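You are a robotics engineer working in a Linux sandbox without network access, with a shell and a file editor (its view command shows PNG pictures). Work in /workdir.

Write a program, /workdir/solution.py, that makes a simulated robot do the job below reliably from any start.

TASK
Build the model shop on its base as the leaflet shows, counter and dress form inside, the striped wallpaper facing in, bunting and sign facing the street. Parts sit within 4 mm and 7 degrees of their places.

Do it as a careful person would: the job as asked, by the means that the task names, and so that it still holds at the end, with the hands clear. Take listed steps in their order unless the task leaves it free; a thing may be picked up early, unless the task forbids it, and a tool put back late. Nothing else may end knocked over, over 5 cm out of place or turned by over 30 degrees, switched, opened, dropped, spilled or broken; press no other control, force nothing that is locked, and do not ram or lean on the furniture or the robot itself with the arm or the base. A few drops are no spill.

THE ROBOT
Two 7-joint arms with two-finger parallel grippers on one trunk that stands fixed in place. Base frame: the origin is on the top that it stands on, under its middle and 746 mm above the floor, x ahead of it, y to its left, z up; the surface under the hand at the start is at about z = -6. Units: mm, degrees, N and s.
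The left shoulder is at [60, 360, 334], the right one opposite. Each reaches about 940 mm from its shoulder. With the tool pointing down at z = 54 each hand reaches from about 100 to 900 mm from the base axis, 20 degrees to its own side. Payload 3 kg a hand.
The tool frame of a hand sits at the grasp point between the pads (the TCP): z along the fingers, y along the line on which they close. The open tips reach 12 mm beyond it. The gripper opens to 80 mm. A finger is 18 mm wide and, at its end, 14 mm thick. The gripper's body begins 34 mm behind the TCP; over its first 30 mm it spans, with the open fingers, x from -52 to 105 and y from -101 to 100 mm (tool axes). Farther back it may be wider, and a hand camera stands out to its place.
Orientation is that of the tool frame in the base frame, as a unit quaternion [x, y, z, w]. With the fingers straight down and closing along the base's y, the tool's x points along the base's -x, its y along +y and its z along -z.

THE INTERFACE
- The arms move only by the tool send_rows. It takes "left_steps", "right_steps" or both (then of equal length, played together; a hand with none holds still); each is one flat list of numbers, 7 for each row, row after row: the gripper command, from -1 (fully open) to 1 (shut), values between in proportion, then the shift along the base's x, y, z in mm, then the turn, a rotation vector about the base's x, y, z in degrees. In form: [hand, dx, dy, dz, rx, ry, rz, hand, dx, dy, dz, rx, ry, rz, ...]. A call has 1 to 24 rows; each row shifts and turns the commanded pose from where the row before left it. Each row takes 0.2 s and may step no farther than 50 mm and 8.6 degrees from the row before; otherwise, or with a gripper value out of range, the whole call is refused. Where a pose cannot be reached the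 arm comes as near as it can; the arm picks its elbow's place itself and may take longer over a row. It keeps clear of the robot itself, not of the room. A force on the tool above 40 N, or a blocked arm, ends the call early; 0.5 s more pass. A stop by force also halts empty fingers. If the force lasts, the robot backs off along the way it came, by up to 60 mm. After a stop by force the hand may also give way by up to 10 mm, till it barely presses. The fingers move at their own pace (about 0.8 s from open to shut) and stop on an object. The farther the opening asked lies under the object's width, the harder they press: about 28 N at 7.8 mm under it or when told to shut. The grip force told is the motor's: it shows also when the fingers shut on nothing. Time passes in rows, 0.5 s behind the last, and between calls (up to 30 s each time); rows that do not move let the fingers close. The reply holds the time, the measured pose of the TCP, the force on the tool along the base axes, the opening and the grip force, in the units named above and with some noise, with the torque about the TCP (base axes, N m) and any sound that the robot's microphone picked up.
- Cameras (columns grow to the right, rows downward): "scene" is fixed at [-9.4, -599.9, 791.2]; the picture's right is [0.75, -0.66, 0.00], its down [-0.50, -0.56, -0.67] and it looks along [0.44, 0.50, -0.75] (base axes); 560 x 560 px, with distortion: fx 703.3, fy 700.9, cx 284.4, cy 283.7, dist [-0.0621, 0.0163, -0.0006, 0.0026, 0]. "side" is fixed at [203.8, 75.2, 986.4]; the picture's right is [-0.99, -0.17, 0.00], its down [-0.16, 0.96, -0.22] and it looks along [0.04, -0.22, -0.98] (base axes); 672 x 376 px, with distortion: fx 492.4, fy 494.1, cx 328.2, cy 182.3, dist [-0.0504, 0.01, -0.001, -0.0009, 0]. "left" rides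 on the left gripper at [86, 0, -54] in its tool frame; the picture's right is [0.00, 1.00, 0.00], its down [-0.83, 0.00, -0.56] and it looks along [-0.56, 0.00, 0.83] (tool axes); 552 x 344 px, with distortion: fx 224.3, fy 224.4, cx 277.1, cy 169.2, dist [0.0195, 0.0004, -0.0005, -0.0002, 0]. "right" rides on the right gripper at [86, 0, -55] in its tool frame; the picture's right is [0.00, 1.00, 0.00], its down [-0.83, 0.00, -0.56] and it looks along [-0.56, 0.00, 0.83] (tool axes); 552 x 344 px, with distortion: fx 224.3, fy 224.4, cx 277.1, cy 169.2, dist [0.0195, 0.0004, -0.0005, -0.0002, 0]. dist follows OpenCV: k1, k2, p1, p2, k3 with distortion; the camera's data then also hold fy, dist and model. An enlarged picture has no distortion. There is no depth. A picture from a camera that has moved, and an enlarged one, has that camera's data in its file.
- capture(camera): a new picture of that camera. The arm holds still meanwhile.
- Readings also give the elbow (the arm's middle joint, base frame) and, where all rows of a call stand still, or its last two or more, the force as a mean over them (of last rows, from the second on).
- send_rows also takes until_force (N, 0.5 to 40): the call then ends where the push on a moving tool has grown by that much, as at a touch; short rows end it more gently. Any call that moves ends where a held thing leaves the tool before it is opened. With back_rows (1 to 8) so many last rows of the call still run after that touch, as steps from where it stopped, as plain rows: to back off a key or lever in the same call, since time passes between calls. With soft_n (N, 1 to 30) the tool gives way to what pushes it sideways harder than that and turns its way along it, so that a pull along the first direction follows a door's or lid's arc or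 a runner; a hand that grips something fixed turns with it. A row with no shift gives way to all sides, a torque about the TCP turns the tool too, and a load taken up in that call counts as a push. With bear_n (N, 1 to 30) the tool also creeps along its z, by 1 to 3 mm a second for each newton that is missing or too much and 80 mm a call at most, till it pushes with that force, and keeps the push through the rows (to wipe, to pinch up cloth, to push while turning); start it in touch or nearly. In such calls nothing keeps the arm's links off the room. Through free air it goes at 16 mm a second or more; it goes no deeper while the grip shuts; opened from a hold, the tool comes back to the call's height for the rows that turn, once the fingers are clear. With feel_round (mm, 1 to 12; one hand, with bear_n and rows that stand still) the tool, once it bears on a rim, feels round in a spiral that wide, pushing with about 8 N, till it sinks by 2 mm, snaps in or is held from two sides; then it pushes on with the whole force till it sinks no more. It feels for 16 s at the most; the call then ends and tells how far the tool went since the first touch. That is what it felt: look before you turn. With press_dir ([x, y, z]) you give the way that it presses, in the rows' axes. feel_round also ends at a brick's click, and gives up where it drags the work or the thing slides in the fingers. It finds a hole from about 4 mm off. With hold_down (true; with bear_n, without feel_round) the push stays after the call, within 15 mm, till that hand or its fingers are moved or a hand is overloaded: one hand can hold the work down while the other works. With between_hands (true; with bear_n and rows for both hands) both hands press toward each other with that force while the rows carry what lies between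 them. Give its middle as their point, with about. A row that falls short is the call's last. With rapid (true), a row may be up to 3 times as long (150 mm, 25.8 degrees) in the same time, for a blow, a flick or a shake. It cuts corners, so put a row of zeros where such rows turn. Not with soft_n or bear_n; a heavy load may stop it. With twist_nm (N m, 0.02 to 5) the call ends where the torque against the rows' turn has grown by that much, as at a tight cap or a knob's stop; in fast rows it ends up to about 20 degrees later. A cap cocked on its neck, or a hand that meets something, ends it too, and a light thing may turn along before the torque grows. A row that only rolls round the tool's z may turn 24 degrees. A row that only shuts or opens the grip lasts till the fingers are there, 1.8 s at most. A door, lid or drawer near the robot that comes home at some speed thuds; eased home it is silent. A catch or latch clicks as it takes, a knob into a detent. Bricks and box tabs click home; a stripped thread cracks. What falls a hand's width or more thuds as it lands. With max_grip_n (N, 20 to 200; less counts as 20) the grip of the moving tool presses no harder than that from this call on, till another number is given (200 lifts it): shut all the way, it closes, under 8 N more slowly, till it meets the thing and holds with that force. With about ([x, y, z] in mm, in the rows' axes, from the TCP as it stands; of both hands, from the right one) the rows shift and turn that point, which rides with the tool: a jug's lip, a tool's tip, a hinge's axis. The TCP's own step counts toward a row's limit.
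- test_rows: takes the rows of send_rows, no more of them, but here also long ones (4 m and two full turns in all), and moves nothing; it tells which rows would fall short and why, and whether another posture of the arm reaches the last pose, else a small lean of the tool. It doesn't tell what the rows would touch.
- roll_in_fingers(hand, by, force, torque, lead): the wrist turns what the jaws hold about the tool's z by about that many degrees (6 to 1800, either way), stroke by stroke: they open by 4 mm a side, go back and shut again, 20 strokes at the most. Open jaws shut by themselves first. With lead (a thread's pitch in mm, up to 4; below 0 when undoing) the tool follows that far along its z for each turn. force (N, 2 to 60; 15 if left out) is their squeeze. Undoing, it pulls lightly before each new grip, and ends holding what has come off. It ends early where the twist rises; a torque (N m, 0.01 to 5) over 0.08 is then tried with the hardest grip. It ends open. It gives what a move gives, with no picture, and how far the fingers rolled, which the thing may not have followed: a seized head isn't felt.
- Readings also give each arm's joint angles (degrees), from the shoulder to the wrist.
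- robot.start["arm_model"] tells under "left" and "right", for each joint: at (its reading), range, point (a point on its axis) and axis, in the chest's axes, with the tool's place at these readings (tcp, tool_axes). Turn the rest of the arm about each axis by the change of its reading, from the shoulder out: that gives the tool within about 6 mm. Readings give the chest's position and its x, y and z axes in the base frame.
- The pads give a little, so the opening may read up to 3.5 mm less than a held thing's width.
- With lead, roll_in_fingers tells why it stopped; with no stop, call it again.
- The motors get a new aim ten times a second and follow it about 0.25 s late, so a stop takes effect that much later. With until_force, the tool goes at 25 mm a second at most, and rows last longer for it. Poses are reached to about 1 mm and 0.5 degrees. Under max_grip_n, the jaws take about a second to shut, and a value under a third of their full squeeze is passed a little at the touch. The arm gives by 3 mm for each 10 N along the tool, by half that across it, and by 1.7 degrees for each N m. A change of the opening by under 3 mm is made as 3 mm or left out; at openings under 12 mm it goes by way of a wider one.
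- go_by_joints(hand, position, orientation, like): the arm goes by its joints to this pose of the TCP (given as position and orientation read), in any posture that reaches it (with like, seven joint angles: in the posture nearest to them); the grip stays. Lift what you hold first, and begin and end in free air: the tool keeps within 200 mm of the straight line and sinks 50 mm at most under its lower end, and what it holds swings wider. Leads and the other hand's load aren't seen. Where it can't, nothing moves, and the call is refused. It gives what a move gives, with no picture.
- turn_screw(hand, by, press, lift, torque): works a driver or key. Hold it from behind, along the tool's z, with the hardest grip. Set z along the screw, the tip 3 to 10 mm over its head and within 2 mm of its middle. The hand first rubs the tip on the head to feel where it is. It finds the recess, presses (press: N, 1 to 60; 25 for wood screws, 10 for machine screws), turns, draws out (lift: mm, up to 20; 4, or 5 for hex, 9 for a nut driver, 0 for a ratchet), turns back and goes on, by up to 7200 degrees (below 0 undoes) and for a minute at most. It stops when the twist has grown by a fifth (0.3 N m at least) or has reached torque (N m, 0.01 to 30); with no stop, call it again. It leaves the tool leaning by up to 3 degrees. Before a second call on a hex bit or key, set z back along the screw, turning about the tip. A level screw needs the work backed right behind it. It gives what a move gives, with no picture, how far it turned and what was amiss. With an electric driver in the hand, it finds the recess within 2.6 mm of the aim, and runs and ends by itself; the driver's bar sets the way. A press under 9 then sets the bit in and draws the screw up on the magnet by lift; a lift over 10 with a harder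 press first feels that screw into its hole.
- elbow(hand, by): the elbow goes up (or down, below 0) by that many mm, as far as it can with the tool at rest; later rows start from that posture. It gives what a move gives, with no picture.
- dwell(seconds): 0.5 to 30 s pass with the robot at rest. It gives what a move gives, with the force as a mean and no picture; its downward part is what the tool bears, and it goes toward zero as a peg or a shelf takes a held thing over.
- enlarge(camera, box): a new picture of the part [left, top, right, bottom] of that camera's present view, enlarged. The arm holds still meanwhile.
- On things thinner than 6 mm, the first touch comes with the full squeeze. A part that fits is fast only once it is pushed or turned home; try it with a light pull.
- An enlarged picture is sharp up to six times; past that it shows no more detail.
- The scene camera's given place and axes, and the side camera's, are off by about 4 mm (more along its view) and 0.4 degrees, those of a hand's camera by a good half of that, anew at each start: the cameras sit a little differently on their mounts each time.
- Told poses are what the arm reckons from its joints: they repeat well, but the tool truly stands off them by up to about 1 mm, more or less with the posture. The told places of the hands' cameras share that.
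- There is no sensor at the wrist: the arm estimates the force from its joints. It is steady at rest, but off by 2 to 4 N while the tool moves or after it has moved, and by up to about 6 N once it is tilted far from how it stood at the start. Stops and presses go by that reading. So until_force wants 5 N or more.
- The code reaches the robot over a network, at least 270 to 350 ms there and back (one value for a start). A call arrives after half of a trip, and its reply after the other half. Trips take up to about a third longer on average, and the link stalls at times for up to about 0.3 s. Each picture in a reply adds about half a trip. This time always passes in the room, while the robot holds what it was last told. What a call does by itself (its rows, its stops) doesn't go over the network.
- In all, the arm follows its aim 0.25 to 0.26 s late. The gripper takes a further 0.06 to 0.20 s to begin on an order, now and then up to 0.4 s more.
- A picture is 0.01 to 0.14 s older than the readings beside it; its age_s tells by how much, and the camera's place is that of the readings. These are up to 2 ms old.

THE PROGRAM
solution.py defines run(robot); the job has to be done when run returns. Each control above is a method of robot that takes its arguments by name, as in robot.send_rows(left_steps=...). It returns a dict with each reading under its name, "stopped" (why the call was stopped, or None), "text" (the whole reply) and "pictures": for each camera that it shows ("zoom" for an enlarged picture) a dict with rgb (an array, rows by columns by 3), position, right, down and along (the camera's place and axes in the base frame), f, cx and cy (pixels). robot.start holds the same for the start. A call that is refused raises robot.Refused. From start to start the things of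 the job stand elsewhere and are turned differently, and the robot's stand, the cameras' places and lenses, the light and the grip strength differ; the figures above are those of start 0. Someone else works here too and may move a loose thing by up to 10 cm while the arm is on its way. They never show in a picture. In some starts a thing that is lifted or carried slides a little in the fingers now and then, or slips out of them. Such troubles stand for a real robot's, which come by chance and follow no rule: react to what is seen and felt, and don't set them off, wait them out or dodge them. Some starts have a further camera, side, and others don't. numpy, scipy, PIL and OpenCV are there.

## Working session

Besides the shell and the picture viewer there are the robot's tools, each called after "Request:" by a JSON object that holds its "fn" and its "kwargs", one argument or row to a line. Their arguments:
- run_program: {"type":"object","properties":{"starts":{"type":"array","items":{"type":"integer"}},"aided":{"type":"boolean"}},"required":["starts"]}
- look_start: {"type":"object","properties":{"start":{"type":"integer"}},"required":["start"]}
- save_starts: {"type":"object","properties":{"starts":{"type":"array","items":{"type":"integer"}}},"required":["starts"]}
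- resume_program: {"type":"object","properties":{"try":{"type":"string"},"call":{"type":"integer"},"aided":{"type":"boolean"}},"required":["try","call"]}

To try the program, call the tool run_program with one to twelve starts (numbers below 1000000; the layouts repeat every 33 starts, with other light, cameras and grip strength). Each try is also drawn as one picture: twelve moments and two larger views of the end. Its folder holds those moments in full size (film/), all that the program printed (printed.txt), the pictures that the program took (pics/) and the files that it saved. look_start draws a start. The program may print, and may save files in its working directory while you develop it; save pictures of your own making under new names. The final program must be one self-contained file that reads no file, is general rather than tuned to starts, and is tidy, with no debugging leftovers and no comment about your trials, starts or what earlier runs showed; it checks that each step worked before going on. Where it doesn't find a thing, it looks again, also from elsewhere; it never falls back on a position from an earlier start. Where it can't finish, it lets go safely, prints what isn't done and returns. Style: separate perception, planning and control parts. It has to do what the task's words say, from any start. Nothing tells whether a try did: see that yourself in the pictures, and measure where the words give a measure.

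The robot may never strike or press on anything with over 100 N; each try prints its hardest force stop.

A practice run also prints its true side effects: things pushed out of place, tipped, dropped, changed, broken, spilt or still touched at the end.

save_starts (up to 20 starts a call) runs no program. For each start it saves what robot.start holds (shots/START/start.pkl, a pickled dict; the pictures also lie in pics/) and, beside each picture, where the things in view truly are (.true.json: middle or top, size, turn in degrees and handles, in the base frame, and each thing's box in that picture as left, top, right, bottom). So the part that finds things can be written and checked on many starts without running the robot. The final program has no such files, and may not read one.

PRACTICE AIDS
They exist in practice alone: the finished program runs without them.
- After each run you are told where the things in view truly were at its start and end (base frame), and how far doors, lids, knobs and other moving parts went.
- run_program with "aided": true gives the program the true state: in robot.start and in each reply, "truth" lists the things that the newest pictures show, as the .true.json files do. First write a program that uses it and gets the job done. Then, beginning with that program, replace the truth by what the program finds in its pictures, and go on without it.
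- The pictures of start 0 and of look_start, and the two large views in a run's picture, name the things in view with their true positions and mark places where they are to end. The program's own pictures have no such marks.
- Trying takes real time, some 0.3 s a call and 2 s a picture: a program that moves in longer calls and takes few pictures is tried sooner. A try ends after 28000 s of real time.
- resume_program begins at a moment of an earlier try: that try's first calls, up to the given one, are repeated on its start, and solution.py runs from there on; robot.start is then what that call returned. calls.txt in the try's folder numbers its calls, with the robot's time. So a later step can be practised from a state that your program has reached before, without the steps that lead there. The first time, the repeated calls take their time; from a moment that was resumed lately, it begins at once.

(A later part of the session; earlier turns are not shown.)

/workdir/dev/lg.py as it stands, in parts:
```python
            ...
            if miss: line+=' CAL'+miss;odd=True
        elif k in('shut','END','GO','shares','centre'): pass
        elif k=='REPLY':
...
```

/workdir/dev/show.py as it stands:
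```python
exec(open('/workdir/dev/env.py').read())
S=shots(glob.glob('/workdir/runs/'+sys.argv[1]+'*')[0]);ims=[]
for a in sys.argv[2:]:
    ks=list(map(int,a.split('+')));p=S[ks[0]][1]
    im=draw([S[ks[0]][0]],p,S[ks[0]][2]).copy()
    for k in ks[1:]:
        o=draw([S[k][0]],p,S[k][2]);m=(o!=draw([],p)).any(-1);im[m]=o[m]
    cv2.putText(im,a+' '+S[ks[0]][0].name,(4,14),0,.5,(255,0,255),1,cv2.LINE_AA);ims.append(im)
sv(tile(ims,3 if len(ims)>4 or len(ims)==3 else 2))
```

```bash
cd /workdir && cat > dev/ex.py <<'EOF'
import sys,glob,collections
D=collections.defaultdict(lambda:collections.defaultdict(str))
for f in sorted(glob.glob('/workdir/runs/'+sys.argv[1]+'/log.txt')):
    for l in open(f):
        w=l.split()
        if len(w)>4 and w[1]=='EXP': D[w[3]][w[2]]+=w[4]
    for v in D.values():
        for k in v: v[k]+=' '
for n,v in D.items(): print(f'{n:11}',' | '.join(k+' '+v[k] for k in sorted(v)))
for k in sorted({k for v in D.values() for k in v}): s=''.join(v[k] for v in D.values());print(k,s.count('1'),s.count('0'))
EOF
python3 dev/ex.py '031*'; grep -h "EXP . .* 0 " runs/031*/log.txt | awk '$5==0' | cut -c1-120 | head -50;  python3 dev/lg.py '031*' | cut -c1-420
```

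```text
counter     A 0100 0111 0000 01010100  | B 0111 0011 1101 11111111  | C 0111 1111 1111 10101111  | D 0011 1111 1111 11111111 
stand       A 0000 1110 1010 0001  | B 1011 1011 0110 0011  | C 1111 1110 1010 1111  | D 1101 1110 0110 1111 
left_wall   A 1101 0001 0000 1100  | B 1111 1111 0000 1110  | C 1111 1111 0000 1011  | D 1101 1111 0010 1111 
chimney     A 0100 0000000 00000001   | B 1111 1110100 11101010   | C 1111 1111100 11011111   | D 1111 1110100 11111110  
sign        A 111110101001  1011   | B 101111111101  1111   | C 111110111111  1101   | D 111011101111  1111  
lamp        A 000000000010  01000011111111111111111   | B 000000000010  11100001111111111111111   | C 000000000010  1100011111111111111111   | D 000000000010  1100001111111111111111  
left_pot    A 10111110     | B 10101111     | C 11111111     | D 10111110    
middle_pot  A 1010001111     | B 1110000101     | C 10010111111     | D 11010111111    
A 63 77
B 95 45
C 107 33
D 105 35
   218 EXP D counter 0 -0.5 [0.16 0.37] [1.15 0.05] [-0.7 -0.6  1.3] 4.9 stopped in row 9 (
   226 EXP A counter 0 -3.7 [0.16 0.37] [-0.05  1.41] [-0.5  0.3 -1.3] 1.7 stopped in row 4 (
   229 EXP C counter 0 -4.0 [0.16 0.37] [0.45 2.17] [-1.1 -0.8  0.5] 1.8 stopped in row 5 (
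   234 EXP B counter 0 -2.2 [0.16 0.37] [0.03 0.57] [0.4 1.3 2. ] 2.5 stopped in row 8 (
   242 EXP D counter 0 -0.8 [0.41 0.2 ] [1.02 0.42] [-1.4 -0.1  0. ] 7.1 stopped in row 24 
   278 EXP A counter 0 0.3 [0.26 0.16] [-0.13  0.07] [-1.7 -0.5 -0.4] 2.1 stopped in row 6 (
   318 EXP A counter 0 -0.5 [ 0.25 -0.33] [ 1.08 -0.66] [-1.5  0.   0.5] 1.8 stopped in row 5 (
   389 EXP A stand 0 0.5 [-0.22  0.27] [-0.14  0.19] [-0.8  1.2 -0.4] 2.6 stopped in row 9 (
   425 EXP A stand 0 0.1 [-0.35 -0.12] [0.54 0.34] [-0.8  0.  -0.2] 2.1 stopped in row 6 (
   449 EXP B stand 0 0.4 [-0.35 -0.12] [0.48 0.45] [0.5 1.  0.6] 3.7 stopped in row 14 
   458 EXP D stand 0 -0.2 [0.58 0.45] [0.14 1.5 ] [-1.7  0.3 -0.1] 3.4 stopped in row 4 (
   474 EXP A stand 0 0.5 [0.58 0.45] [0.   0.71] [-1.3 -0.1 -0.5] 2.1 stopped in row 6 (
   489 EXP A stand 0 0.6 [-0.85 -0.08] [-1.06  0.22] [-0.7  1.1  0.1] 1.9 stopped in row 5 (
  1098 EXP D left_wall 0 0.1 [-0.23 -0.74] [ 0.49 -1.12] [-0.8  0.9  2.6] 7.0 stopped in row 21 
  1109 EXP A left_wall 0 -0.2 [-0.23 -0.74] [ 0.51 -0.59] [-0.1  0.4 -0.4] 2.0 stopped in row 6 (
  1536 EXP A chimney 0 -0.3 [0.04 0.02] [ 0.2  -0.17] [-0.7  1.2 -0.5] 2.2 stopped in row 7 (
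  1589 EXP A chimney 0 0.9 [ 0.33 -0.23] [ 0.86 -0.04] [ 0.7  2.5 -1.9] 2.0 stopped in row 6 (
  1605 EXP A chimney 0 0.5 [-0.48  0.41] [0.47 0.52] [-0.3  1.7 -0.2] 2.5 stopped in row 8 (
  1734 EXP B sign 0 0.1 [-0.44 -0.5 ] [ 1.02 -0.81] [ 0.2 -0.9  0.2] 5.6 stopped in row 24 
  1809 EXP D sign 0 -0.0 [ 0.55 -0.13] [ 1.58 -0.97] [ 0.3 -0.2 -1. ] 7.3 stopped in row 24 
  1948 EXP A sign 0 0.8 [-0.67 -0.05] [-0.68 -0.7 ] [-0.5  0.1  0.6] 2.1 stopped in row 6 (
  1961 EXP C sign 0 0.1 [-0.67 -0.05] [-0.48  0.64] [0.5 1.1 2.2] 4.6 stopped in row 18 
  2032 EXP D sign 0 0.2 [0.4  0.31] [-0.5 -0.9] [ 1.1 -0.9 -0.5] 7.4 stopped in row 24 
  2043 EXP A sign 0 0.3 [0.4  0.31] [0.16 0.37] [-1.   0.1  0.6] 2.3 stopped in row 7 (
  2194 EXP A sign 0 1.4 [ 0.12 -0.04] [-0.56 -0.46] [ 0.  -1.5  1.1] 1.8 stopped in row 5 (
  2200 EXP A sign 0 0.4 [-1.01 -0.06] [-1.92 -0.86] [ 0. -1. -1.] 2.4 stopped in row 8 (
  2203 EXP B sign 0 0.5 [-1.01 -0.06] [-1.66 -1.6 ] [-1.4 -1.4 -0.2] 5.5 stopped in row 23 
  2354 EXP D lamp 0 -0.5 [-0.06  0.3 ] [-0.61  0.09] [ 0.4 -0.3 -1.8] 7.7 stopped in row 23 
  2365 EXP A lamp 0 -0.5 [-0.06  0.3 ] [0.82 0.92] [-0.2 -0.2 -0.3] 2.1 stopped in row 6 (
  2369 EXP B lamp 0 0.0 [-0.06  0.3 ] [-0.24  0.05] [ 0.8  0.5 -0.9] 5.1 stopped in row 21 
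  2377 EXP C lamp 0 0.6 [-0.06  0.3 ] [-1.29  0.09] [ 0.   0.6 -0.6] 5.5 stopped in row 23 
  2388 EXP D lamp 0 0.7 [-0.39 -0.68] [-0.76  0.8 ] [-0.7 -1.6 -0.9] 7.9 stopped in row 24 
  2397 EXP B lamp 0 0.9 [-0.39 -0.68] [-0.14 -1.5 ] [-0.8 -1.7 -1.4] 5.5 stopped in row 23 
  2408 EXP A lamp 0 1.0 [-0.39 -0.68] [-1.32 -0.96] [-0.3 -0.1 -0.8] 2.4 stopped in row 8 (
  2412 EXP C lamp 0 1.0 [-0.39 -0.68] [-0.96 -1.6 ] [ 0.2 -1.2 -0.4] 5.8 stopped in row 24 
  2421 EXP B lamp 0 1.1 [-0.05 -0.31] [-0.64 -0.51] [ 1.  -0.7 -1.5] 5.6 stopped in row 23 
  2432 EXP D lamp 0 1.0 [-0.05 -0.31] [ 0.35 -0.73] [0.2 0.3 0.3] 8.1 stopped in row 24 
  2444 EXP A lamp 0 1.0 [-0.05 -0.31] [-0.52 -0.33] [ 0.5 -1.3 -1.1] 2.5 stopped in row 8 (
  2447 EXP C lamp 0 1.3 [-0.05 -0.31] [-0.73 -0.6 ] [-0.1  0.  -0.5] 5.5 stopped in row 24 
  2458 EXP A lamp 0 1.0 [0.38 0.02] [ 0.88 -0.72] [-0.4 -0.3 -0.9] 2.1 stopped in row 7 (
  2464 EXP D lamp 0 1.2 [0.38 0.02] [ 0.51 -0.01] [ 0.7 -0.3  0.8] 8.1 stopped in row 24 
  2473 EXP C lamp 0 1.1 [0.38 0.02] [ 0.25 -0.72] [ 1.5 -0.4 -1. ] 5.7 stopped in row 24 
  2482 EXP B lamp 0 1.1 [0.38 0.02] [-0.21  0.12] [ 2.6 -1.   1. ] 5.3 stopped in row 22 
  2537 EXP A lamp 0 -4.3 [-0.32  0.21] [-0.34 -0.04] [ 0.8 -0.5 -0.6] 1.6 stopped in row 3 (
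  2540 EXP C lamp 0 -4.6 [-0.32  0.21] [0.23 1.79] [ 1.3  0.1 -0.7] 1.6 stopped in row 4 (
  2546 EXP D lamp 0 -4.3 [-0.32  0.21] [-0.09  1.3 ] [ 1.6 -0.7  0.5] 6.8 stopped in row 22 
  2555 EXP B lamp 0 -4.5 [-0.32  0.21] [-0.85  2.17] [ 1.3 -0.2 -0.2] 2.6 stopped in row 8 (
  2561 EXP B lamp 0 -4.2 [ 0.69 -0.69] [0.61 0.31] [ 1.1 -1.   0.2] 1.6 stopped in row 3 (
  2567 EXP D lamp 0 -4.1 [ 0.69 -0.69] [ 0.48 -0.17] [ 1.3 -0.9 -1.5] 7.1 stopped in row 23 
  2576 EXP C lamp 0 -4.0 [ 0.69 -0.69] [1.13 0.73] [ 1.  -0.3 -0.6] 3.0 stopped in row 10 
# 031_start0
157 counter left 1.2 L0.0: ^197 <EXP D counter 0 -0.5 [0.16 0.37] [1.15 0.05] [-0.7 -0.6 1.3] 4.9 stopped in row 9 (> <EXP A counter 0 -3.7 [0.16 0.37] [-0.05 1.41] [-0.5 0.3 -1.3] 1.7 stopped in row 4 (> [010_cou 0.75/54 (-1,0,-3 t5)] <EXP C counter 0 -4.0 [0.16 0.37] [0.45 2.17] [-1.1 -0.8 0.5] 1.8 stopped in row 5 (> [012_cou 0.71/54 (-2,1,-4 t4)] <EXP B counter 0 -2.2 [0.16 0.37] [0.03 0.57] [0.4 1.3 2. ] 2.5 sto
351 stand left 1.7 L12.0: ^368 <EXP A stand 0 0.5 [-0.22 0.27] [-0.14 0.19] [-0.8 1.2 -0.4] 2.6 stopped in row 9 (> <EXP C stand 1 5.4 [-0.22 0.27] [ 0.28 -0.17] [0.2 0.8 0.7] 5.6> <EXP B stand 1 5.9 [-0.22 0.27] [0.91 0.34] [-0.8 1.4 0.6] 5.6> <EXP D stand 1 4.7 [-0.22 0.27] [0.6 0.88] [ 0.2 1.8 -0.5] 7.6> <EXP A stand 0 0.1 [-0.35 -0.12] [0.54 0.34] [-0.8 0. -0.2] 2.1 stopped in row 6 (> <EXP C stand 1 5.5 [-0.35 -
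602 dress form left 1.6 L0 to stand: ^616 DROP621 <dress form LOST> w5 c6 E:dres 0.27 t177 (-193,-427,-18 t90) a7 c8 E:dres 1.00 t91
773 rescue dress form left 2.2 21.4 [ 0. 4. -2.]: ^802
807 handover dress form right 8.5:
988 left wall left 1.6 L0.0: REF REF REF REF ^1011 <EXP C left_wall 1 5.7 [0.1 0.95] [0.85 0.53] [ 1.1 0.9 -0.4] 5.7> <EXP B left_wall 1 6.1 [0.1 0.95] [0.66 0.24] [-0.1 -1. -0.4] 5.6> <EXP A left_wall 1 6.6 [0.1 0.95] [0.38 0.82] [ 0.4 -0.7 -1.5] 2.7> <EXP D left_wall 1 6.3 [0.1 0.95] [0.28 0.94] [-0.4 -1.1 -0.8] 2.6> <EXP A left_wall 1 6.4 [-0.17 0.92] [-0.27 0.44] [ 0.5 -1.8 -0.7] 2.7> <EXP B left_wall 1 7.9 [-0.1
1304 gate left 1.3 L12.0: ^1329 p9 p8 p8 i0.49 p9 p8 p8 p9 p0
1471 chimney left 4.5 L22 to roof: ^1487 <EXP B chimney 1 5.6 [0.04 0.02] [ 0.02 -0.37] [-0.5 1.4 -0.4] 5.7> <EXP D chimney 1 5.0 [0.04 0.02] [-0.04 -0.21] [0.2 1.4 0.2] 8.0> <EXP C chimney 1 5.2 [0.04 0.02] [ 0.35 -0.25] [-0.3 0.8 -0.4] 5.6> <EXP A chimney 0 -0.3 [0.04 0.02] [ 0.2 -0.17] [-0.7 1.2 -0.5] 2.2 stopped in row 7 (> <EXP B chimney 1 5.1 [0.27 0.4 ] [0.8 0.8] [-0.3 0.8 -0.2] 5.7> <EXP A chimney 1 5.9 [0.27
1649 sign left 2.1 L0 to roof: ^1666 <EXP B sign 1 5.7 [-0.14 0.02] [ 0.87 -0.08] [ 0.7 -0.2 0.4] 5.6> <EXP C sign 1 6.1 [-0.14 0.02] [ 0.53 -0.16] [ 0.3 -1. 0.1] 5.6> <EXP A sign 1 6.0 [-0.14 0.02] [ 0.81 -0.46] [ 0.5 -1.1 -1.1] 2.6> <EXP D sign 1 4.5 [-0.14 0.02] [ 0.46 -0.26] [ 0.7 -0.7 0.2] 8.0> <EXP D sign 1 4.9 [-0.44 -0.5 ] [ 0.03 -1.04] [ 0.7 -0.8 0.7] 2.6> <EXP C sign 1 5.7 [-0.44 -0.5 ] [ 0.55 -0.88] [ 0.6 
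1890 sign left 3.9 L-0.1 to roof: <EXP A sign 1 4.8 [0.34 0.11] [0.38 0.51] [-0.5 -0.8 0.4] 2.6> <EXP B sign 1 5.3 [0.34 0.11] [ 0.46 -0.55] [ 0.1 -0.4 -0.2] 5.6> <EXP D sign 1 5.4 [0.34 0.11] [ 0.27 -0.57] [-0.4 -1.3 0.4] 2.7> <EXP C sign 1 6.9 [0.34 0.11] [-0.06 -0.45] [-0.1 -1.5 0.1] 5.6> <EXP A sign 0 0.8 [-0.67 -0.05] [-0.68 -0.7 ] [-0.5 0.1 0.6] 2.1 stopped in row 6 (> <EXP B sign 1 5.0 [-0.67 -0.05] [-0.83 -1.
2109 sign left 6.8 L-0.1 to roof: <EXP D sign 1 5.1 [-0. 0.2] [0.39 0.09] [-0.7 -0.3 0.6] 2.6> <EXP A sign 1 5.6 [-0. 0.2] [0.1 0.54] [ 0.6 -0.5 0.5] 2.7> <EXP B sign 1 5.7 [-0. 0.2] [-0.04 -0.22] [-0.7 -2.2 -0.1] 5.8> <EXP C sign 1 6.1 [-0. 0.2] [-0.04 -0.55] [-0.9 -0.5 -0.4] 5.6> <EXP D sign 1 6.7 [ 0.12 -0.04] [-0.26 -0.35] [-1.3 -2.2 -1. ] 2.7> <EXP B sign 1 6.9 [ 0.12 -0.04] [-0.3 -0.97] [-0.3 -1.1 -1.6] 5.7> <E
2317 lamp left 1 L0.0: ^2332 [386_lam 0.58/119 (-1,-3,-1 t3)] <EXP D lamp 0 -0.5 [-0.06 0.3 ] [-0.61 0.09] [ 0.4 -0.3 -1.8] 7.7 stopped in row 23> <EXP A lamp 0 -0.5 [-0.06 0.3 ] [0.82 0.92] [-0.2 -0.2 -0.3] 2.1 stopped in row 6 (> [390_lam 0.56/119 (-2,-2,-1 t3)] <EXP B lamp 0 0.0 [-0.06 0.3 ] [-0.24 0.05] [ 0.8 0.5 -0.9] 5.1 stopped in row 21> <EXP C lamp 0 0.6 [-0.06 0.3 ] [-1.29 0.09] [ 0. 0.6 -0.6] 5.5 stopped i
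2521 lamp left 0.6 L0.7: <SAG -69.53 -34.12> [423_lam 0.35/115 (-2,-4,-1 t7)] <SAG -47.09 -34.85> [425_lam 0.36/121 (-2,-3,-1 t7)] <EXP A lamp 0 -4.3 [-0.32 0.21] [-0.34 -0.04] [ 0.8 -0.5 -0.6] 1.6 stopped in row 3 (> [427_lam 0.32/121 (-1,-4,-5 t7)] <EXP C lamp 0 -4.6 [-0.32 0.21] [0.23 1.79] [ 1.3 0.1 -0.7] 1.6 stopped in row 4 (> <SAG -57.58 -36.69> [429_lam 0.34/117 (-2,-2,-1 t6)] <EXP D lamp 0 -4.3 [-0.32 0.21] 
2795 lamp left 3.4 L0.0: <EXP A lamp 0 -1.0 [ 0.24 -0.18] [0.05 0.12] [ 2.1 -1. 0.5] 2.0 stopped in row 6 (> <EXP B lamp 0 -1.3 [ 0.24 -0.18] [0.06 0.85] [ 1.3 -0.5 -0.9] 3.8 stopped in row 15> <EXP D lamp 0 -1.4 [ 0.24 -0.18] [-0.23 0.12] [ 1. -0.5 -1.2] 7.3 stopped in row 23> [480_lam 0.61/122 (-1,-2,-2 t2)] <EXP C lamp 0 -1.3 [ 0.24 -0.18] [-0.7 -0.41] [ 1.1 -0.2 -0.1] 3.6 stopped in row 14> <EXP A lamp 0 -1.4 [-0
2972 left pot left 4.2 L30.0: ^2990 <EXP A left_pot 1 4.0 [-0.19 -0.1 ] [-0.15 0.17] [-0.5 3. -1.2] 2.5> <EXP D left_pot 1 4.2 [-0.19 -0.1 ] [-0.28 0.23] [0. 3.1 0.1] 2.4> <EXP C left_pot 1 4.7 [-0.19 -0.1 ] [ 0.27 -0.85] [ 1.3 3.3 -1.1] 5.6> <EXP B left_pot 1 5.7 [-0.19 -0.1 ] [ 0.46 -1.37] [ 1.2 1.8 -0.7] 5.6> <EXP B left_pot 0 -0.0 [-0.52 0.38] [0.75 0.17] [ 0.3 2.7 -1.2] 1.4 stopped in row 3 (> <EXP D left_pot 0 
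3130 rescue left pot left 9.1 20.1 [ 0. 4. 30.]: ^3160
3163 rescue-lay left pot: w15 c16 E:left 0.96 t83
3233 rescue left pot right 2.4 14.7 [ 0. 7. -1.]: ^3253
3257 handover left pot left 6.7:
3324 left pot left 3.7 L30.0: ^3340 <EXP A left_pot 1 4.7 [-0.53 0.07] [-0.25 0.37] [ 1. 2.2 -0.5] 2.4> <EXP B left_pot 1 5.1 [-0.53 0.07] [ 0.27 -0.66] [ 0.9 1.8 -1.4] 5.7> <EXP C left_pot 1 5.9 [-0.53 0.07] [ 0.38 -0.59] [1. 3.2 0.1] 5.6> <EXP D left_pot 1 4.6 [-0.53 0.07] [ 0.76 -0.2 ] [ 1.2 2.9 -2.2] 7.4> <EXP B left_pot 0 0.8 [ 0.4 -0.11] [ 0.76 -0.31] [ 0.2 3.3 -1.1] 5.5 stopped in row 23> <EXP A left_pot 1 5.4
3435 left pot left 0.4 L38.2: REF <EXP A left_pot 1 6.4 [0.1 0.32] [-0.25 0.42] [ 1.7 1.9 -1. ] 2.4> <EXP B left_pot 1 6.5 [0.1 0.32] [ 0.17 -0.31] [1.2 1.3 1. ] 5.6> <EXP C left_pot 1 6.6 [0.1 0.32] [-0.02 0.42] [3.2 1.8 0. ] 5.6> <EXP D left_pot 1 6.5 [0.1 0.32] [-0.17 0.31] [ 1.7 1.3 -0.5] 2.6> <EXP B left_pot 1 6.8 [ 0.09 -0.27] [ 0.35 -0.4 ] [1. 2.6 1.6] 5.7> <EXP A left_pot 1 7.6 [ 0.09 -0.27] [-0.01 0.01] [1.8
3620 middle pot right 4.8 L40.0: ^3645 <EXP D middle_pot 1 5.3 [-0.53 0.29] [-0.36 0.49] [1.3 0.2 1.2] 8.0> <EXP C middle_pot 1 5.6 [-0.53 0.29] [0.06 0.5 ] [ 2.9 -0.3 -0.4] 5.7> <EXP B middle_pot 1 6.2 [-0.53 0.29] [0.34 0.09] [ 2.3 -1.9 2. ] 5.6> <EXP A middle_pot 1 6.1 [-0.53 0.29] [0.02 0.37] [ 0.3 -1.1 2.3] 2.4> <EXP B middle_pot 1 6.5 [ 0.07 -0.42] [ 0.54 -0.89] [ 3.1 -1.8 2.6] 5.7> <EXP D middle_pot 1 7.1 [ 0.
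3747 middle pot right 4.1 L33.7: <EXP B middle_pot 1 5.2 [ 0.04 -0.7 ] [ 0.53 -1.34] [ 1.5 -1.8 -0.2] 5.6> <EXP C middle_pot 1 5.0 [ 0.04 -0.7 ] [ 0.41 -1.05] [ 1.8 -1.4 0.8] 5.7> <EXP D middle_pot 1 4.4 [ 0.04 -0.7 ] [ 0.36 -0.34] [ 1.6 -1.7 2.2] 7.9> <EXP A middle_pot 1 5.4 [ 0.04 -0.7 ] [-0.1 -0.9] [1. 0. 0.3] 2.5> <EXP A middle_pot 0 -0.2 [0.55 0.43] [1.25 0.28] [ 1.8 -1.4 0.8] 2.1 stopped in row 6 (> <EXP C midd
4048 middle pot right 0.3 L32.8 to None: p1 [694_mid 0.76/106 (-1,1,-3 t0)] [695_mid 0.79/106 (-2,1,-3 t0)]
4078 middle pot left 5.5 L40.0: [697_mid 0.41/172] ^4106 <EXP D middle_pot 1 4.0 [-0.48 0.17] [-0.27 0.48] [0.4 4.5 0.1] 2.6> <EXP A middle_pot 1 3.8 [-0.48 0.17] [0.02 0.45] [ 0.3 3.3 -2.3] 2.8 stopped in row 9 (> <EXP C middle_pot 1 5.1 [-0.48 0.17] [-0.7 0.05] [0.6 3.1 0. ] 5.6> <EXP B middle_pot 0 0.1 [-0.48 0.17] [-0.08 0.93] [0.4 4.3 0. ] 2.4 stopped in row 8 (> <EXP A middle_pot 1 5.2 [-0.01 -0.57] [-0. -0.09]
4261 roof left 3.3 L0.0: [737_roo 0.49/81 (-2,-6,-2 t0)] [738_roo 0.41/162 (-3,-6,-2 t0)] [739_roo 0.40/140 (-3,-6,-2 t0)] <roof LOST> w17 c18 E:roof 1.09 t0
# 031_start11
154 counter right 0.8 L0.0: ^192 <EXP D counter 1 5.3 [0.16 0.37] [0.13 0.38] [1.4 0.7 0.3] 8.0> <EXP A counter 0 1.1 [0.16 0.37] [0.33 0.2 ] [-0.2 0.6 0.1] 2.2 stopped in row 7 (> <EXP C counter 1 5.5 [0.16 0.37] [ 0.4 -0.04] [-0.7 -0.1 1. ] 5.6> <EXP B counter 0 0.2 [0.16 0.37] [0.83 0.7 ] [0.5 0.9 1.5] 2.5 stopped in row 8 (> <EXP D counter 1 4.9 [0.41 0.2 ] [0.53 1.63] [ 0.4 -0.8 1. ] 7.9> <EXP B counter 0 -0.5 [
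382 stand right 1.6 L0.0: ^397 <EXP A stand 1 4.2 [-0.22 0.27] [0.19 0.16] [0.3 0.5 1.4] 2.6> <EXP C stand 1 4.7 [-0.22 0.27] [0.26 0.3 ] [0.8 1.7 1.2] 5.6> <EXP B stand 1 5.8 [-0.22 0.27] [-0.33 0.41] [0. 1.1 1.5] 5.6> <EXP D stand 1 5.6 [-0.22 0.27] [-0.21 0.39] [1.3 0.3 0.8] 2.5> <EXP A stand 1 4.9 [-0.35 -0.12] [-0.05 -0.14] [0.7 0.1 1.8] 2.6> <EXP C stand 1 6.0 [-0.35 -0.12] [-0.33 -0.55] [1. 0.7 2.1] 5.6> <EXP 
656 left wall left 0.9 L0.0: ^673 <EXP C left_wall 1 6.1 [0.1 0.95] [-0.1 0.62] [-0.8 -0.3 0.4] 5.7> <EXP B left_wall 1 6.8 [0.1 0.95] [0.49 0.77] [-0.5 0.1 1.5] 5.6> <EXP A left_wall 0 1.1 [0.1 0.95] [0.66 0.31] [-0.5 -0.8 0.9] 2.1 stopped in row 6 (> <EXP D left_wall 1 5.4 [0.1 0.95] [0.01 0.94] [-0.7 -0.8 2. ] 8.0> <EXP A left_wall 0 1.1 [-0.17 0.92] [0.4 0.43] [-1.2 -0.5 1.9] 2.4 stopped in row 7 (> <EXP B left_w
1090 chimney right 1.3 L0 to roof: ^1105 [205_chi 0.82/49 (0,0,-3 t2)] <chimney has slid in fingers>
1116 chimney right 0.5 L6.9 to roof: <SAG 11.43 29.34> <chimney has slid in fingers>
1122 chimney right 1 L0.5 to roof: <EXP B chimney 1 5.2 [0.04 0.02] [-0.02 -0.56] [1. 0.1 0.9] 5.7> <EXP D chimney 1 4.9 [0.04 0.02] [-0.22 -0.26] [ 0.9 -0.5 1.6] 7.7> <EXP C chimney 1 5.3 [0.04 0.02] [ 0.3 -0.15] [1. 0.3 0.5] 5.6> <EXP A chimney 0 -0.4 [0.04 0.02] [-0.52 0.5 ] [1.1 0.1 1.2] 1.9 stopped in row 5 (> <EXP B chimney 1 5.4 [0.27 0.4 ] [0.69 0.09] [0.9 0. 0.7] 5.7> <EXP A chimney 0 -0.0 [0.27 0.4 ] [0.15 
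1385 chimney right 1.2 L-0 to roof: <EXP B chimney 1 5.6 [-0.14 0.02] [ 0.67 -0.41] [ 1.5 -0.1 0.2] 5.6> <EXP C chimney 1 5.9 [-0.14 0.02] [0.46 0.09] [-0.2 1.1 1.5] 5.6> [264_chi 0.78/41 (-0,-3,-1 t1)] <EXP A chimney 0 -0.8 [-0.14 0.02] [ 0.34 -0.23] [1.3 0.6 1.3] 1.4 stopped in row 3 (> <EXP D chimney 1 5.0 [-0.14 0.02] [ 0.25 -0.34] [1.8 1.7 1.3] 7.5> [268_chi 0.77/45 (-0,-3,-1 t2)] <EXP D chimney 0 -0.3 [-0.44 -0
1451 chimney right 3.5 L7.2 to roof: [274_chi 0.72/41 (-3,-1,1 t7)] <EXP A chimney 0 0.5 [0.11 0.34] [0.09 0.56] [0.6 1.4 2. ] 2.2 stopped in row 7 (> [278_chi 0.56/41 (-2,-1,2 t8)] <EXP D chimney 0 1.2 [0.11 0.34] [0.46 1.08] [1.2 1.5 1.8] 8.3 stopped in row 24> <EXP C chimney 0 1.4 [0.11 0.34] [-0.73 0.22] [2.9 1.3 2.4] 5.7 stopped in row 24> <EXP B chimney 0 2.0 [0.11 0.34] [0.03 0.24] [1.3 1.4 1.9] 5.6 stopped in
1545 chimney right 1.5 L13.5 to None: REF DROP1561 <chimney LOST> w6 c7 E:chim 1.04 t87
# 031_start15
165 counter left 1.7 L12.0: ^209 <EXP D counter 1 5.7 [0.16 0.37] [-0.76 0.99] [-0.7 0.5 -1.5] 2.6> <EXP A counter 0 1.3 [0.16 0.37] [-0.13 0.85] [-3. -2. -1.3] 2.2 stopped in row 7 (> <EXP C counter 1 4.9 [0.16 0.37] [-0.72 1.04] [-1.2 -0.9 0.2] 5.6> <EXP B counter 1 6.2 [0.16 0.37] [-1.15 0.33] [-2.3 0.2 -0.4] 5.7> <EXP D counter 1 4.8 [0.41 0.2 ] [-0.77 0.75] [-1.6 -0.1 -1.2] 8.0> <EXP B counter 1 5.8 [0.41 0.2 ] 
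392 stand right 2.3 L22.0: ^416 <EXP A stand 1 5.1 [-0.22 0.27] [-0.33 0.06] [-1.2 0.7 1.8] 2.4> <EXP C stand 1 6.6 [-0.22 0.27] [-0.75 0.1 ] [-0.7 0. 1.3] 5.7> <EXP B stand 0 1.0 [-0.22 0.27] [-1. -0.03] [-0.2 0.8 1. ] 3.0 stopped in row 11> <EXP D stand 0 0.7 [-0.22 0.27] [-0.08 0.28] [-2.2 -0.1 1.1] 4.9 stopped in row 11> <EXP A stand 0 0.3 [-0.35 -0.12] [-1.46 -0.01] [-1.3 0.9 1. ] 1.9 stopped in row 6 (> <EXP C 
612 long wall left 0.7 L0.0: ^626 [098_lon 0.55/64 (1,0,-13 t0)] <blocked at 22.08> <long wall does not go home> <SAG 21.37 100.35>
677 left wall right 1.7 L0.0: ^699 <EXP C left_wall 0 -0.3 [0.1 0.95] [0.09 2.37] [0.3 1.5 1.8] 1.7 stopped in row 4 (> <EXP B left_wall 0 -0.1 [0.1 0.95] [0.66 1.46] [-0.1 0.3 0.4] 2.5 stopped in row 8 (> <EXP A left_wall 0 0.1 [0.1 0.95] [0.41 1.13] [1.8 0.7 1.9] 1.7 stopped in row 5 (> <EXP D left_wall 0 -0.1 [0.1 0.95] [-0.4 1.76] [0.6 0.4 1.1] 5.1 stopped in row 11> <EXP A left_wall 0 0.7 [-0.17 0.92] [-0.6 0.74
1027 chimney left 1.4 L0 to roof: ^1044 <EXP B chimney 1 5.8 [0.04 0.02] [ 0.57 -0.46] [ 0.9 0.2 -1.3] 5.6> <EXP D chimney 1 4.5 [0.04 0.02] [ 0.35 -0.09] [ 0.6 -0.9 -0.9] 7.8> <EXP C chimney 1 5.3 [0.04 0.02] [-0.14 -0.11] [-0.5 -0.5 -0.1] 5.6> <EXP A chimney 0 1.5 [0.04 0.02] [0.32 0.52] [ 0.7 -1.3 -1.7] 2.4 stopped in row 8 (> <EXP B chimney 1 4.6 [0.27 0.4 ] [0.24 1.05] [ 0.4 0.9 -0.3] 5.6> <EXP A chimney 0 0.5 [
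1358 chimney left 0.2 L-0 to roof: <EXP B chimney 1 5.6 [-0.14 0.02] [-0.41 -0.08] [-0.6 -1.2 -1.1] 5.6> <EXP C chimney 1 5.7 [-0.14 0.02] [-0.2 0.26] [-1.1 -0.8 -2.2] 5.6> <EXP A chimney 0 0.2 [-0.14 0.02] [-0.82 1.1 ] [-0.9 -0.3 -1.9] 2.0 stopped in row 6 (> <EXP D chimney 1 4.4 [-0.14 0.02] [-0.82 0.04] [ 0.1 -0.1 -1.3] 7.7> <EXP D chimney 1 4.4 [-0.44 -0.5 ] [-0.92 -0.02] [-0.6 -0.1 -1. ] 8.0> <EXP C chimney 1 4.
1552 sign right 2.6 L12 to roof: ^1575 <EXP A sign 1 4.9 [0.34 0.11] [0.26 0.27] [-0.6 0.6 0.1] 2.4> <EXP B sign 1 5.4 [0.34 0.11] [0.29 0.53] [-0.9 1. 0.4] 5.6> <EXP D sign 1 5.4 [0.34 0.11] [0.6 0.46] [0.2 1. 0.8] 2.4> <EXP C sign 1 5.9 [0.34 0.11] [0.05 0.47] [ 0.5 1.7 -0.8] 5.6> <EXP A sign 0 0.5 [-0.67 -0.05] [-1.28 0.51] [-0.7 1. 0. ] 1.7 stopped in row 4 (> <EXP B sign 1 5.7 [-0.67 -0.05] [-1.41 0.37] [0.4 1.3
1721 lamp left 1.1 L0.0: ^1742 <EXP D lamp 1 4.3 [-0. 0.2] [0.07 0.79] [ 0.1 -1. -1.3] 7.3> [342_lam 0.75/118 (1,-2,-2 t2)] <EXP A lamp 0 -1.7 [-0. 0.2] [0.16 0.88] [-0.7 -0.4 -1. ] 1.7 stopped in row 5 (> [344_lam 0.73/119 (1,-3,-1 t2)] <EXP B lamp 1 5.3 [-0. 0.2] [-0.36 0.17] [-0.9 0.6 -1.1] 5.6> [346_lam 0.74/120 (1,-3,-1 t2)] <EXP C lamp 1 6.0 [-0. 0.2] [-0.5 -0.06] [-2.2 0.3 -0.5] 5.6> [348_lam 0.72/120 (1,-3,-2
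1843 lamp left 0.5 L5.8: [362_lam 0.36/122 (2,-6,-2 t5)] [364_lam 0.32/120 (-0,-3,-2 t5)] <EXP B lamp 0 -2.3 [-0.64 0.15] [-0.55 0.48] [-0.5 0.3 2.7] 1.3 stopped in row 3 (> [366_lam 0.35/121 (1,-4,-2 t5)] <EXP A lamp 0 -2.3 [-0.64 0.15] [-1.06 0.71] [-1. 0. -0.7] 1.4 stopped in row 3 (> [368_lam 0.30/121 (1,-4,-2 t6)] <EXP C lamp 0 -1.8 [-0.64 0.15] [-1.07 0.64] [ 0.9 -1. -3. ] 2.8 stopped in row 10> [370_lam 0.28/1
1995 lamp left 0.4 L7.3: [399_lam 0.19/120 (10,7,14 t23)] [401_lam 0.22/121 (8,7,13 t23)] <EXP A lamp 1 4.7 [0.38 0.02] [0.44 0.04] [-1.3 -0.7 -1.2] 2.6> [403_lam 0.20/120 (8,7,14 t23)] <EXP D lamp 1 4.8 [0.38 0.02] [ 0.46 -0.2 ] [0.1 0.2 0. ] 2.6> [405_lam 0.24/120 (8,7,14 t23)] <EXP C lamp 1 5.9 [0.38 0.02] [0. 0.2] [-1. 0.2 -1.9] 5.6> [407_lam 0.23/120 (7,7,12 t21)] <EXP B lamp 1 6.5 [0.38 0.02] [-0.4 -0.14] [-0.2
2156 lamp left 0.8 L7.3: [436_lam 0.20/122 (2,11,13 t20)] [438_lam 0.21/119 (0,11,13 t20)] <EXP B lamp 1 4.5 [-0.38 -0.23] [-0.92 -0.14] [-0.7 -0.1 -2.1] 5.7> [440_lam 0.28/121 (0,9,14 t20)] <EXP C lamp 1 5.3 [-0.38 -0.23] [-1.33 -0.68] [-1.6 0.1 -2.4] 5.6> [442_lam 0.27/121 (1,10,13 t20)] <EXP D lamp 1 5.1 [-0.38 -0.23] [-1.05 -0.52] [-0.9 -0.9 -0.6] 2.5> [444_lam 0.26/121 (1,10,13 t20)] <EXP A lamp 1 5.8 [-0.38 -0.
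2313 lamp left 1.1 L7.3: [473_lam 0.21/121 (-1,-7,12 t17)] [475_lam 0.31/121 (-4,-8,13 t17)] <EXP B lamp 1 5.8 [-0.02 -0.02] [-0.09 0.29] [-2.3 0.5 -0.6] 5.6> [477_lam 0.30/120 (-4,-8,12 t17)] <EXP C lamp 1 6.1 [-0.02 -0.02] [-0.87 0.64] [-1.3 0. -1.8] 5.6> [479_lam 0.32/121 (-3,-7,13 t17)] <EXP D lamp 1 5.9 [-0.02 -0.02] [-0.91 -0.22] [-2.6 -0.6 -0.2] 2.4> [481_lam 0.33/121 (-3,-7,12 t17)] <EXP A lamp 1 6.3 [-0.02 -
2476 lamp left 0.5 L7.3 to rack: [509_lam 0.17/120 (8,4,12 t17)] <SAG -78.67 -65.78> [511_lam 0.23/123 (7,4,13 t17)] <EXP A lamp 1 5.2 [-0.53 0.07] [0.02 0.15] [-1.1 0.8 -0.1] 2.6> <SAG -74.64 -60.74> [513_lam 0.25/123 (8,4,13 t17)] <EXP B lamp 1 6.1 [-0.53 0.07] [0.24 0.17] [-0.3 -0.5 -0.9] 5.6> [515_lam 0.21/121 (8,4,11 t17)] <EXP C lamp 1 6.9 [-0.53 0.07] [0.22 0.27] [ 0.2 -0.2 -0.1] 5.6> <SAG -79.75 -53.64> [517_
# 031_start18
155 counter left 1.5 L12.0: ^198 <EXP D counter 1 5.2 [0.16 0.37] [ 0.21 -0.17] [ 2. -0.2 1.9] 8.3> <EXP A counter 0 0.6 [0.16 0.37] [-0.23 0.32] [1.5 1.2 2.1] 2.0 stopped in row 6 (> <EXP C counter 1 5.3 [0.16 0.37] [0.13 0.01] [1.9 0.3 2.5] 5.7> <EXP B counter 1 6.3 [0.16 0.37] [0.34 0.33] [ 1.6 -0.2 2.1] 5.7> <EXP D counter 1 6.5 [0.41 0.2 ] [ 0.52 -0.12] [1.5 1.1 1.7] 2.7> <EXP B counter 1 6.7 [0.41 0.2 ] [0.76 0
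510 counter left 1.3 L10.8: <EXP A counter 0 1.0 [-0.22 0.27] [-0.11 0.14] [1.5 0.3 1.4] 2.6 stopped in row 8 (> <EXP C counter 1 5.3 [-0.22 0.27] [0.05 0.3 ] [-0.3 -0.6 1.4] 5.7> <EXP B counter 1 6.2 [-0.22 0.27] [-0.41 0.19] [0.9 0.2 0.9] 5.6> <EXP D counter 1 5.7 [-0.22 0.27] [-0.29 -0.07] [ 1.1 -0.6 0.9] 2.7> <EXP A counter 1 6.1 [-0.35 -0.12] [-0.25 -0.07] [ 0.8 -0.8 0.6] 2.5> <EXP C counter 1 6.9 [-0.35 -0.12] 
672 stand left 4 L-22.0: ^696 <EXP C stand 1 4.9 [0.1 0.95] [-0.45 0.4 ] [1. 0.2 0.5] 5.8> <EXP B stand 0 0.9 [0.1 0.95] [0.53 0.99] [ 1.7 -0.3 1.6] 3.6 stopped in row 13> <EXP A stand 0 0.1 [0.1 0.95] [-0.41 1.49] [1.1 0. 1.3] 2.1 stopped in row 6 (> <EXP D stand 1 4.8 [0.1 0.95] [-0.34 1.5 ] [0.6 0.1 1.3] 7.8> <EXP A stand 0 0.1 [-0.17 0.92] [-0.81 1.56] [1.1 0.7 1.2] 2.2 stopped in row 7 (> <EXP B stand 0 0.3 [-0.
950 left wall left 2.1 L-12.0: REF REF REF REF ^975 <EXP B left_wall 1 5.2 [0.04 0.02] [-0.15 -0.25] [-0.1 -1.6 1.7] 5.7> <EXP D left_wall 1 5.6 [0.04 0.02] [-0.13 -0.23] [ 1.7 -1.3 1.5] 2.7> <EXP C left_wall 1 6.9 [0.04 0.02] [-0.47 -0.11] [ 1.5 -0.5 1.8] 5.6> <EXP A left_wall 1 6.7 [0.04 0.02] [-0.44 0.06] [ 1.9 -0.3 2.3] 2.6> <EXP B left_wall 1 6.7 [0.27 0.4 ] [ 0.14 -0.24] [ 0.9 -0.5 1.6] 5.6> <EXP A left_wall 1 
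1221 rescue window right 5.9 3.6 [41. 0. 40.]: ^1255
1281 rescue window right 5.9 3.6 [41. 0. 40.]: ^1308
1334 rescue window right 5.9 3.6 [41. 0. 40.]: ^1362
1387 rescue window right 5.9 3.6 [41. 0. 40.]: ^1416 <window does not get to its seat>
1453 rescue window left 6.1 3.6 [41. 0. 40.]: ^1491
1517 rescue window left 6.1 3.6 [41. 0. 40.]: ^1547
1572 rescue window left 6.1 3.6 [41. 0. 40.]: ^1602
1627 rescue window left 6.1 3.6 [41. 0. 40.]: ^1656 <window does not get to its seat>
1682 rescue window right 6.6 3.6 [41. 0. 71.]: ^1720
1745 rescue window right 6.6 3.6 [41. 0. 71.]: ^1775
1800 rescue window right 6.6 3.6 [41. 0. 71.]: ^1828
1855 rescue window right 6.6 3.6 [41. 0. 71.]: ^1884 <window does not get to its seat>
1908 rescue window left 7 3.6 [42. 0. 71.]: ^1948
1974 rescue window left 7 3.6 [42. 0. 71.]: ^2003 DROP2006 <window LOST> w5 c6 E:wind 0.46 t15 (-46,-34,7 t20) c7 E:wind 0.56 t17 (-42,-69,7 t20) c8 E:wind 0.69 t21 c9 E:wind 0.49 t28 (-49,-47,9 t20) a10 c11 E:wind 0.53 t100 (-212,-238,45 t20) c12 E:wind 0.68 t1 (-61,455,15 t20) c13 E:wind 0.55 t3 (-235,-205,21 t20) c14 E:wind 0.64 t78 (5,555,41 t20) <window LOST>
```

```bash
cd /workdir && sed -i "s/elif k in('shut',/elif k in('EXP','shut',/" dev/lg.py; awk '$1>=1825 && $1<=2000' runs/031_start15/log.txt | grep -v "EXP\|REPLY\|_base" | cut -c1-170 | sed -n '1,8p;22,40p'; python3 dev/show.py 031_start15 346 360 361 397 398 399
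```

```text
  1829   fit 358_lamp 0.71/121 [ 0.14  0.02 -0.08 -0.11  0.15  0.  ] true-est [ 1.  -2.6 -1.3] tilt 2 !!! tool [-2.5  0.9  1.5]
  1838   fit 360_lamp 0.53/122 [-0.4   0.01 -0.1  -0.05  1.87 -0.  ] true-est [-0.8 -3.9 -1.5] tilt 3 !!! tool [-3.8 -1.   1.7]
  1838 TROUBLE the lamp has slid in the fingers
  1843 ==== lamp left 0.521 lean 5.824 to base
  1845   fit 362_lamp 0.36/122 [-0.91 -0.15 -0.13  0.07  1.38 -0.  ] true-est [ 2.2 -6.  -2.1] tilt 5 !!! tool [-5.5 -3.   2.5]
  1855   fit 364_lamp 0.32/120 [ 0.34 -0.43 -0.1  -0.1  -2.49  0.  ] true-est [-0.2 -2.9 -2.2] tilt 5 !!! tool [-1.7 -2.3  2.3]
  1860   fit 366_lamp 0.35/121 [-0.66 -0.57  0.79 -0.33 -1.25  0.01] true-est [ 1.4 -3.8 -2.3] tilt 5 !!! tool [-3.4 -1.9  2.6]
  1864   fit 368_lamp 0.30/121 [-0.25 -0.48  0.43 -0.39 -1.16  0.  ] true-est [ 1.  -3.6 -2. ] tilt 6 !!! tool [-2.9 -2.   2.2]
  1972   fit 396_lamp 0.31/122 [ 0.   -0.07  0.52  0.07  2.5  -0.  ] true-est [-8.3 -0.9  1. ] tilt 21 !!! tool [ 5.3 -6.2 -1.8]
  1978 pushed 0 6.0 -3.56 [-0.61  0.28]
  1978 TROUBLE the lamp does not go home
  1988 SAG -39.543 3.088
  1988   fit 398_lamp 0.51/117 [ 1.65 -0.    0.06  0.02  1.56 -0.  ] true-est [-11.7   1.   13.3] tilt 24 !!! tool [-14.7  -9.3  -3.9]
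  1988 inspected 0.455 [ -0.2    0.88 -11.78] [1.07 1.14 0.01]
  1995 ==== lamp left 0.407 lean 7.386 to base
  2000   fit 399_lamp 0.19/120 [-0.11 -0.25 -0.18 -0.03 -0.78  0.  ] true-est [10.5  7.  13.6] tilt 23 !!! tool [  8.9  -6.1 -15.1]
```

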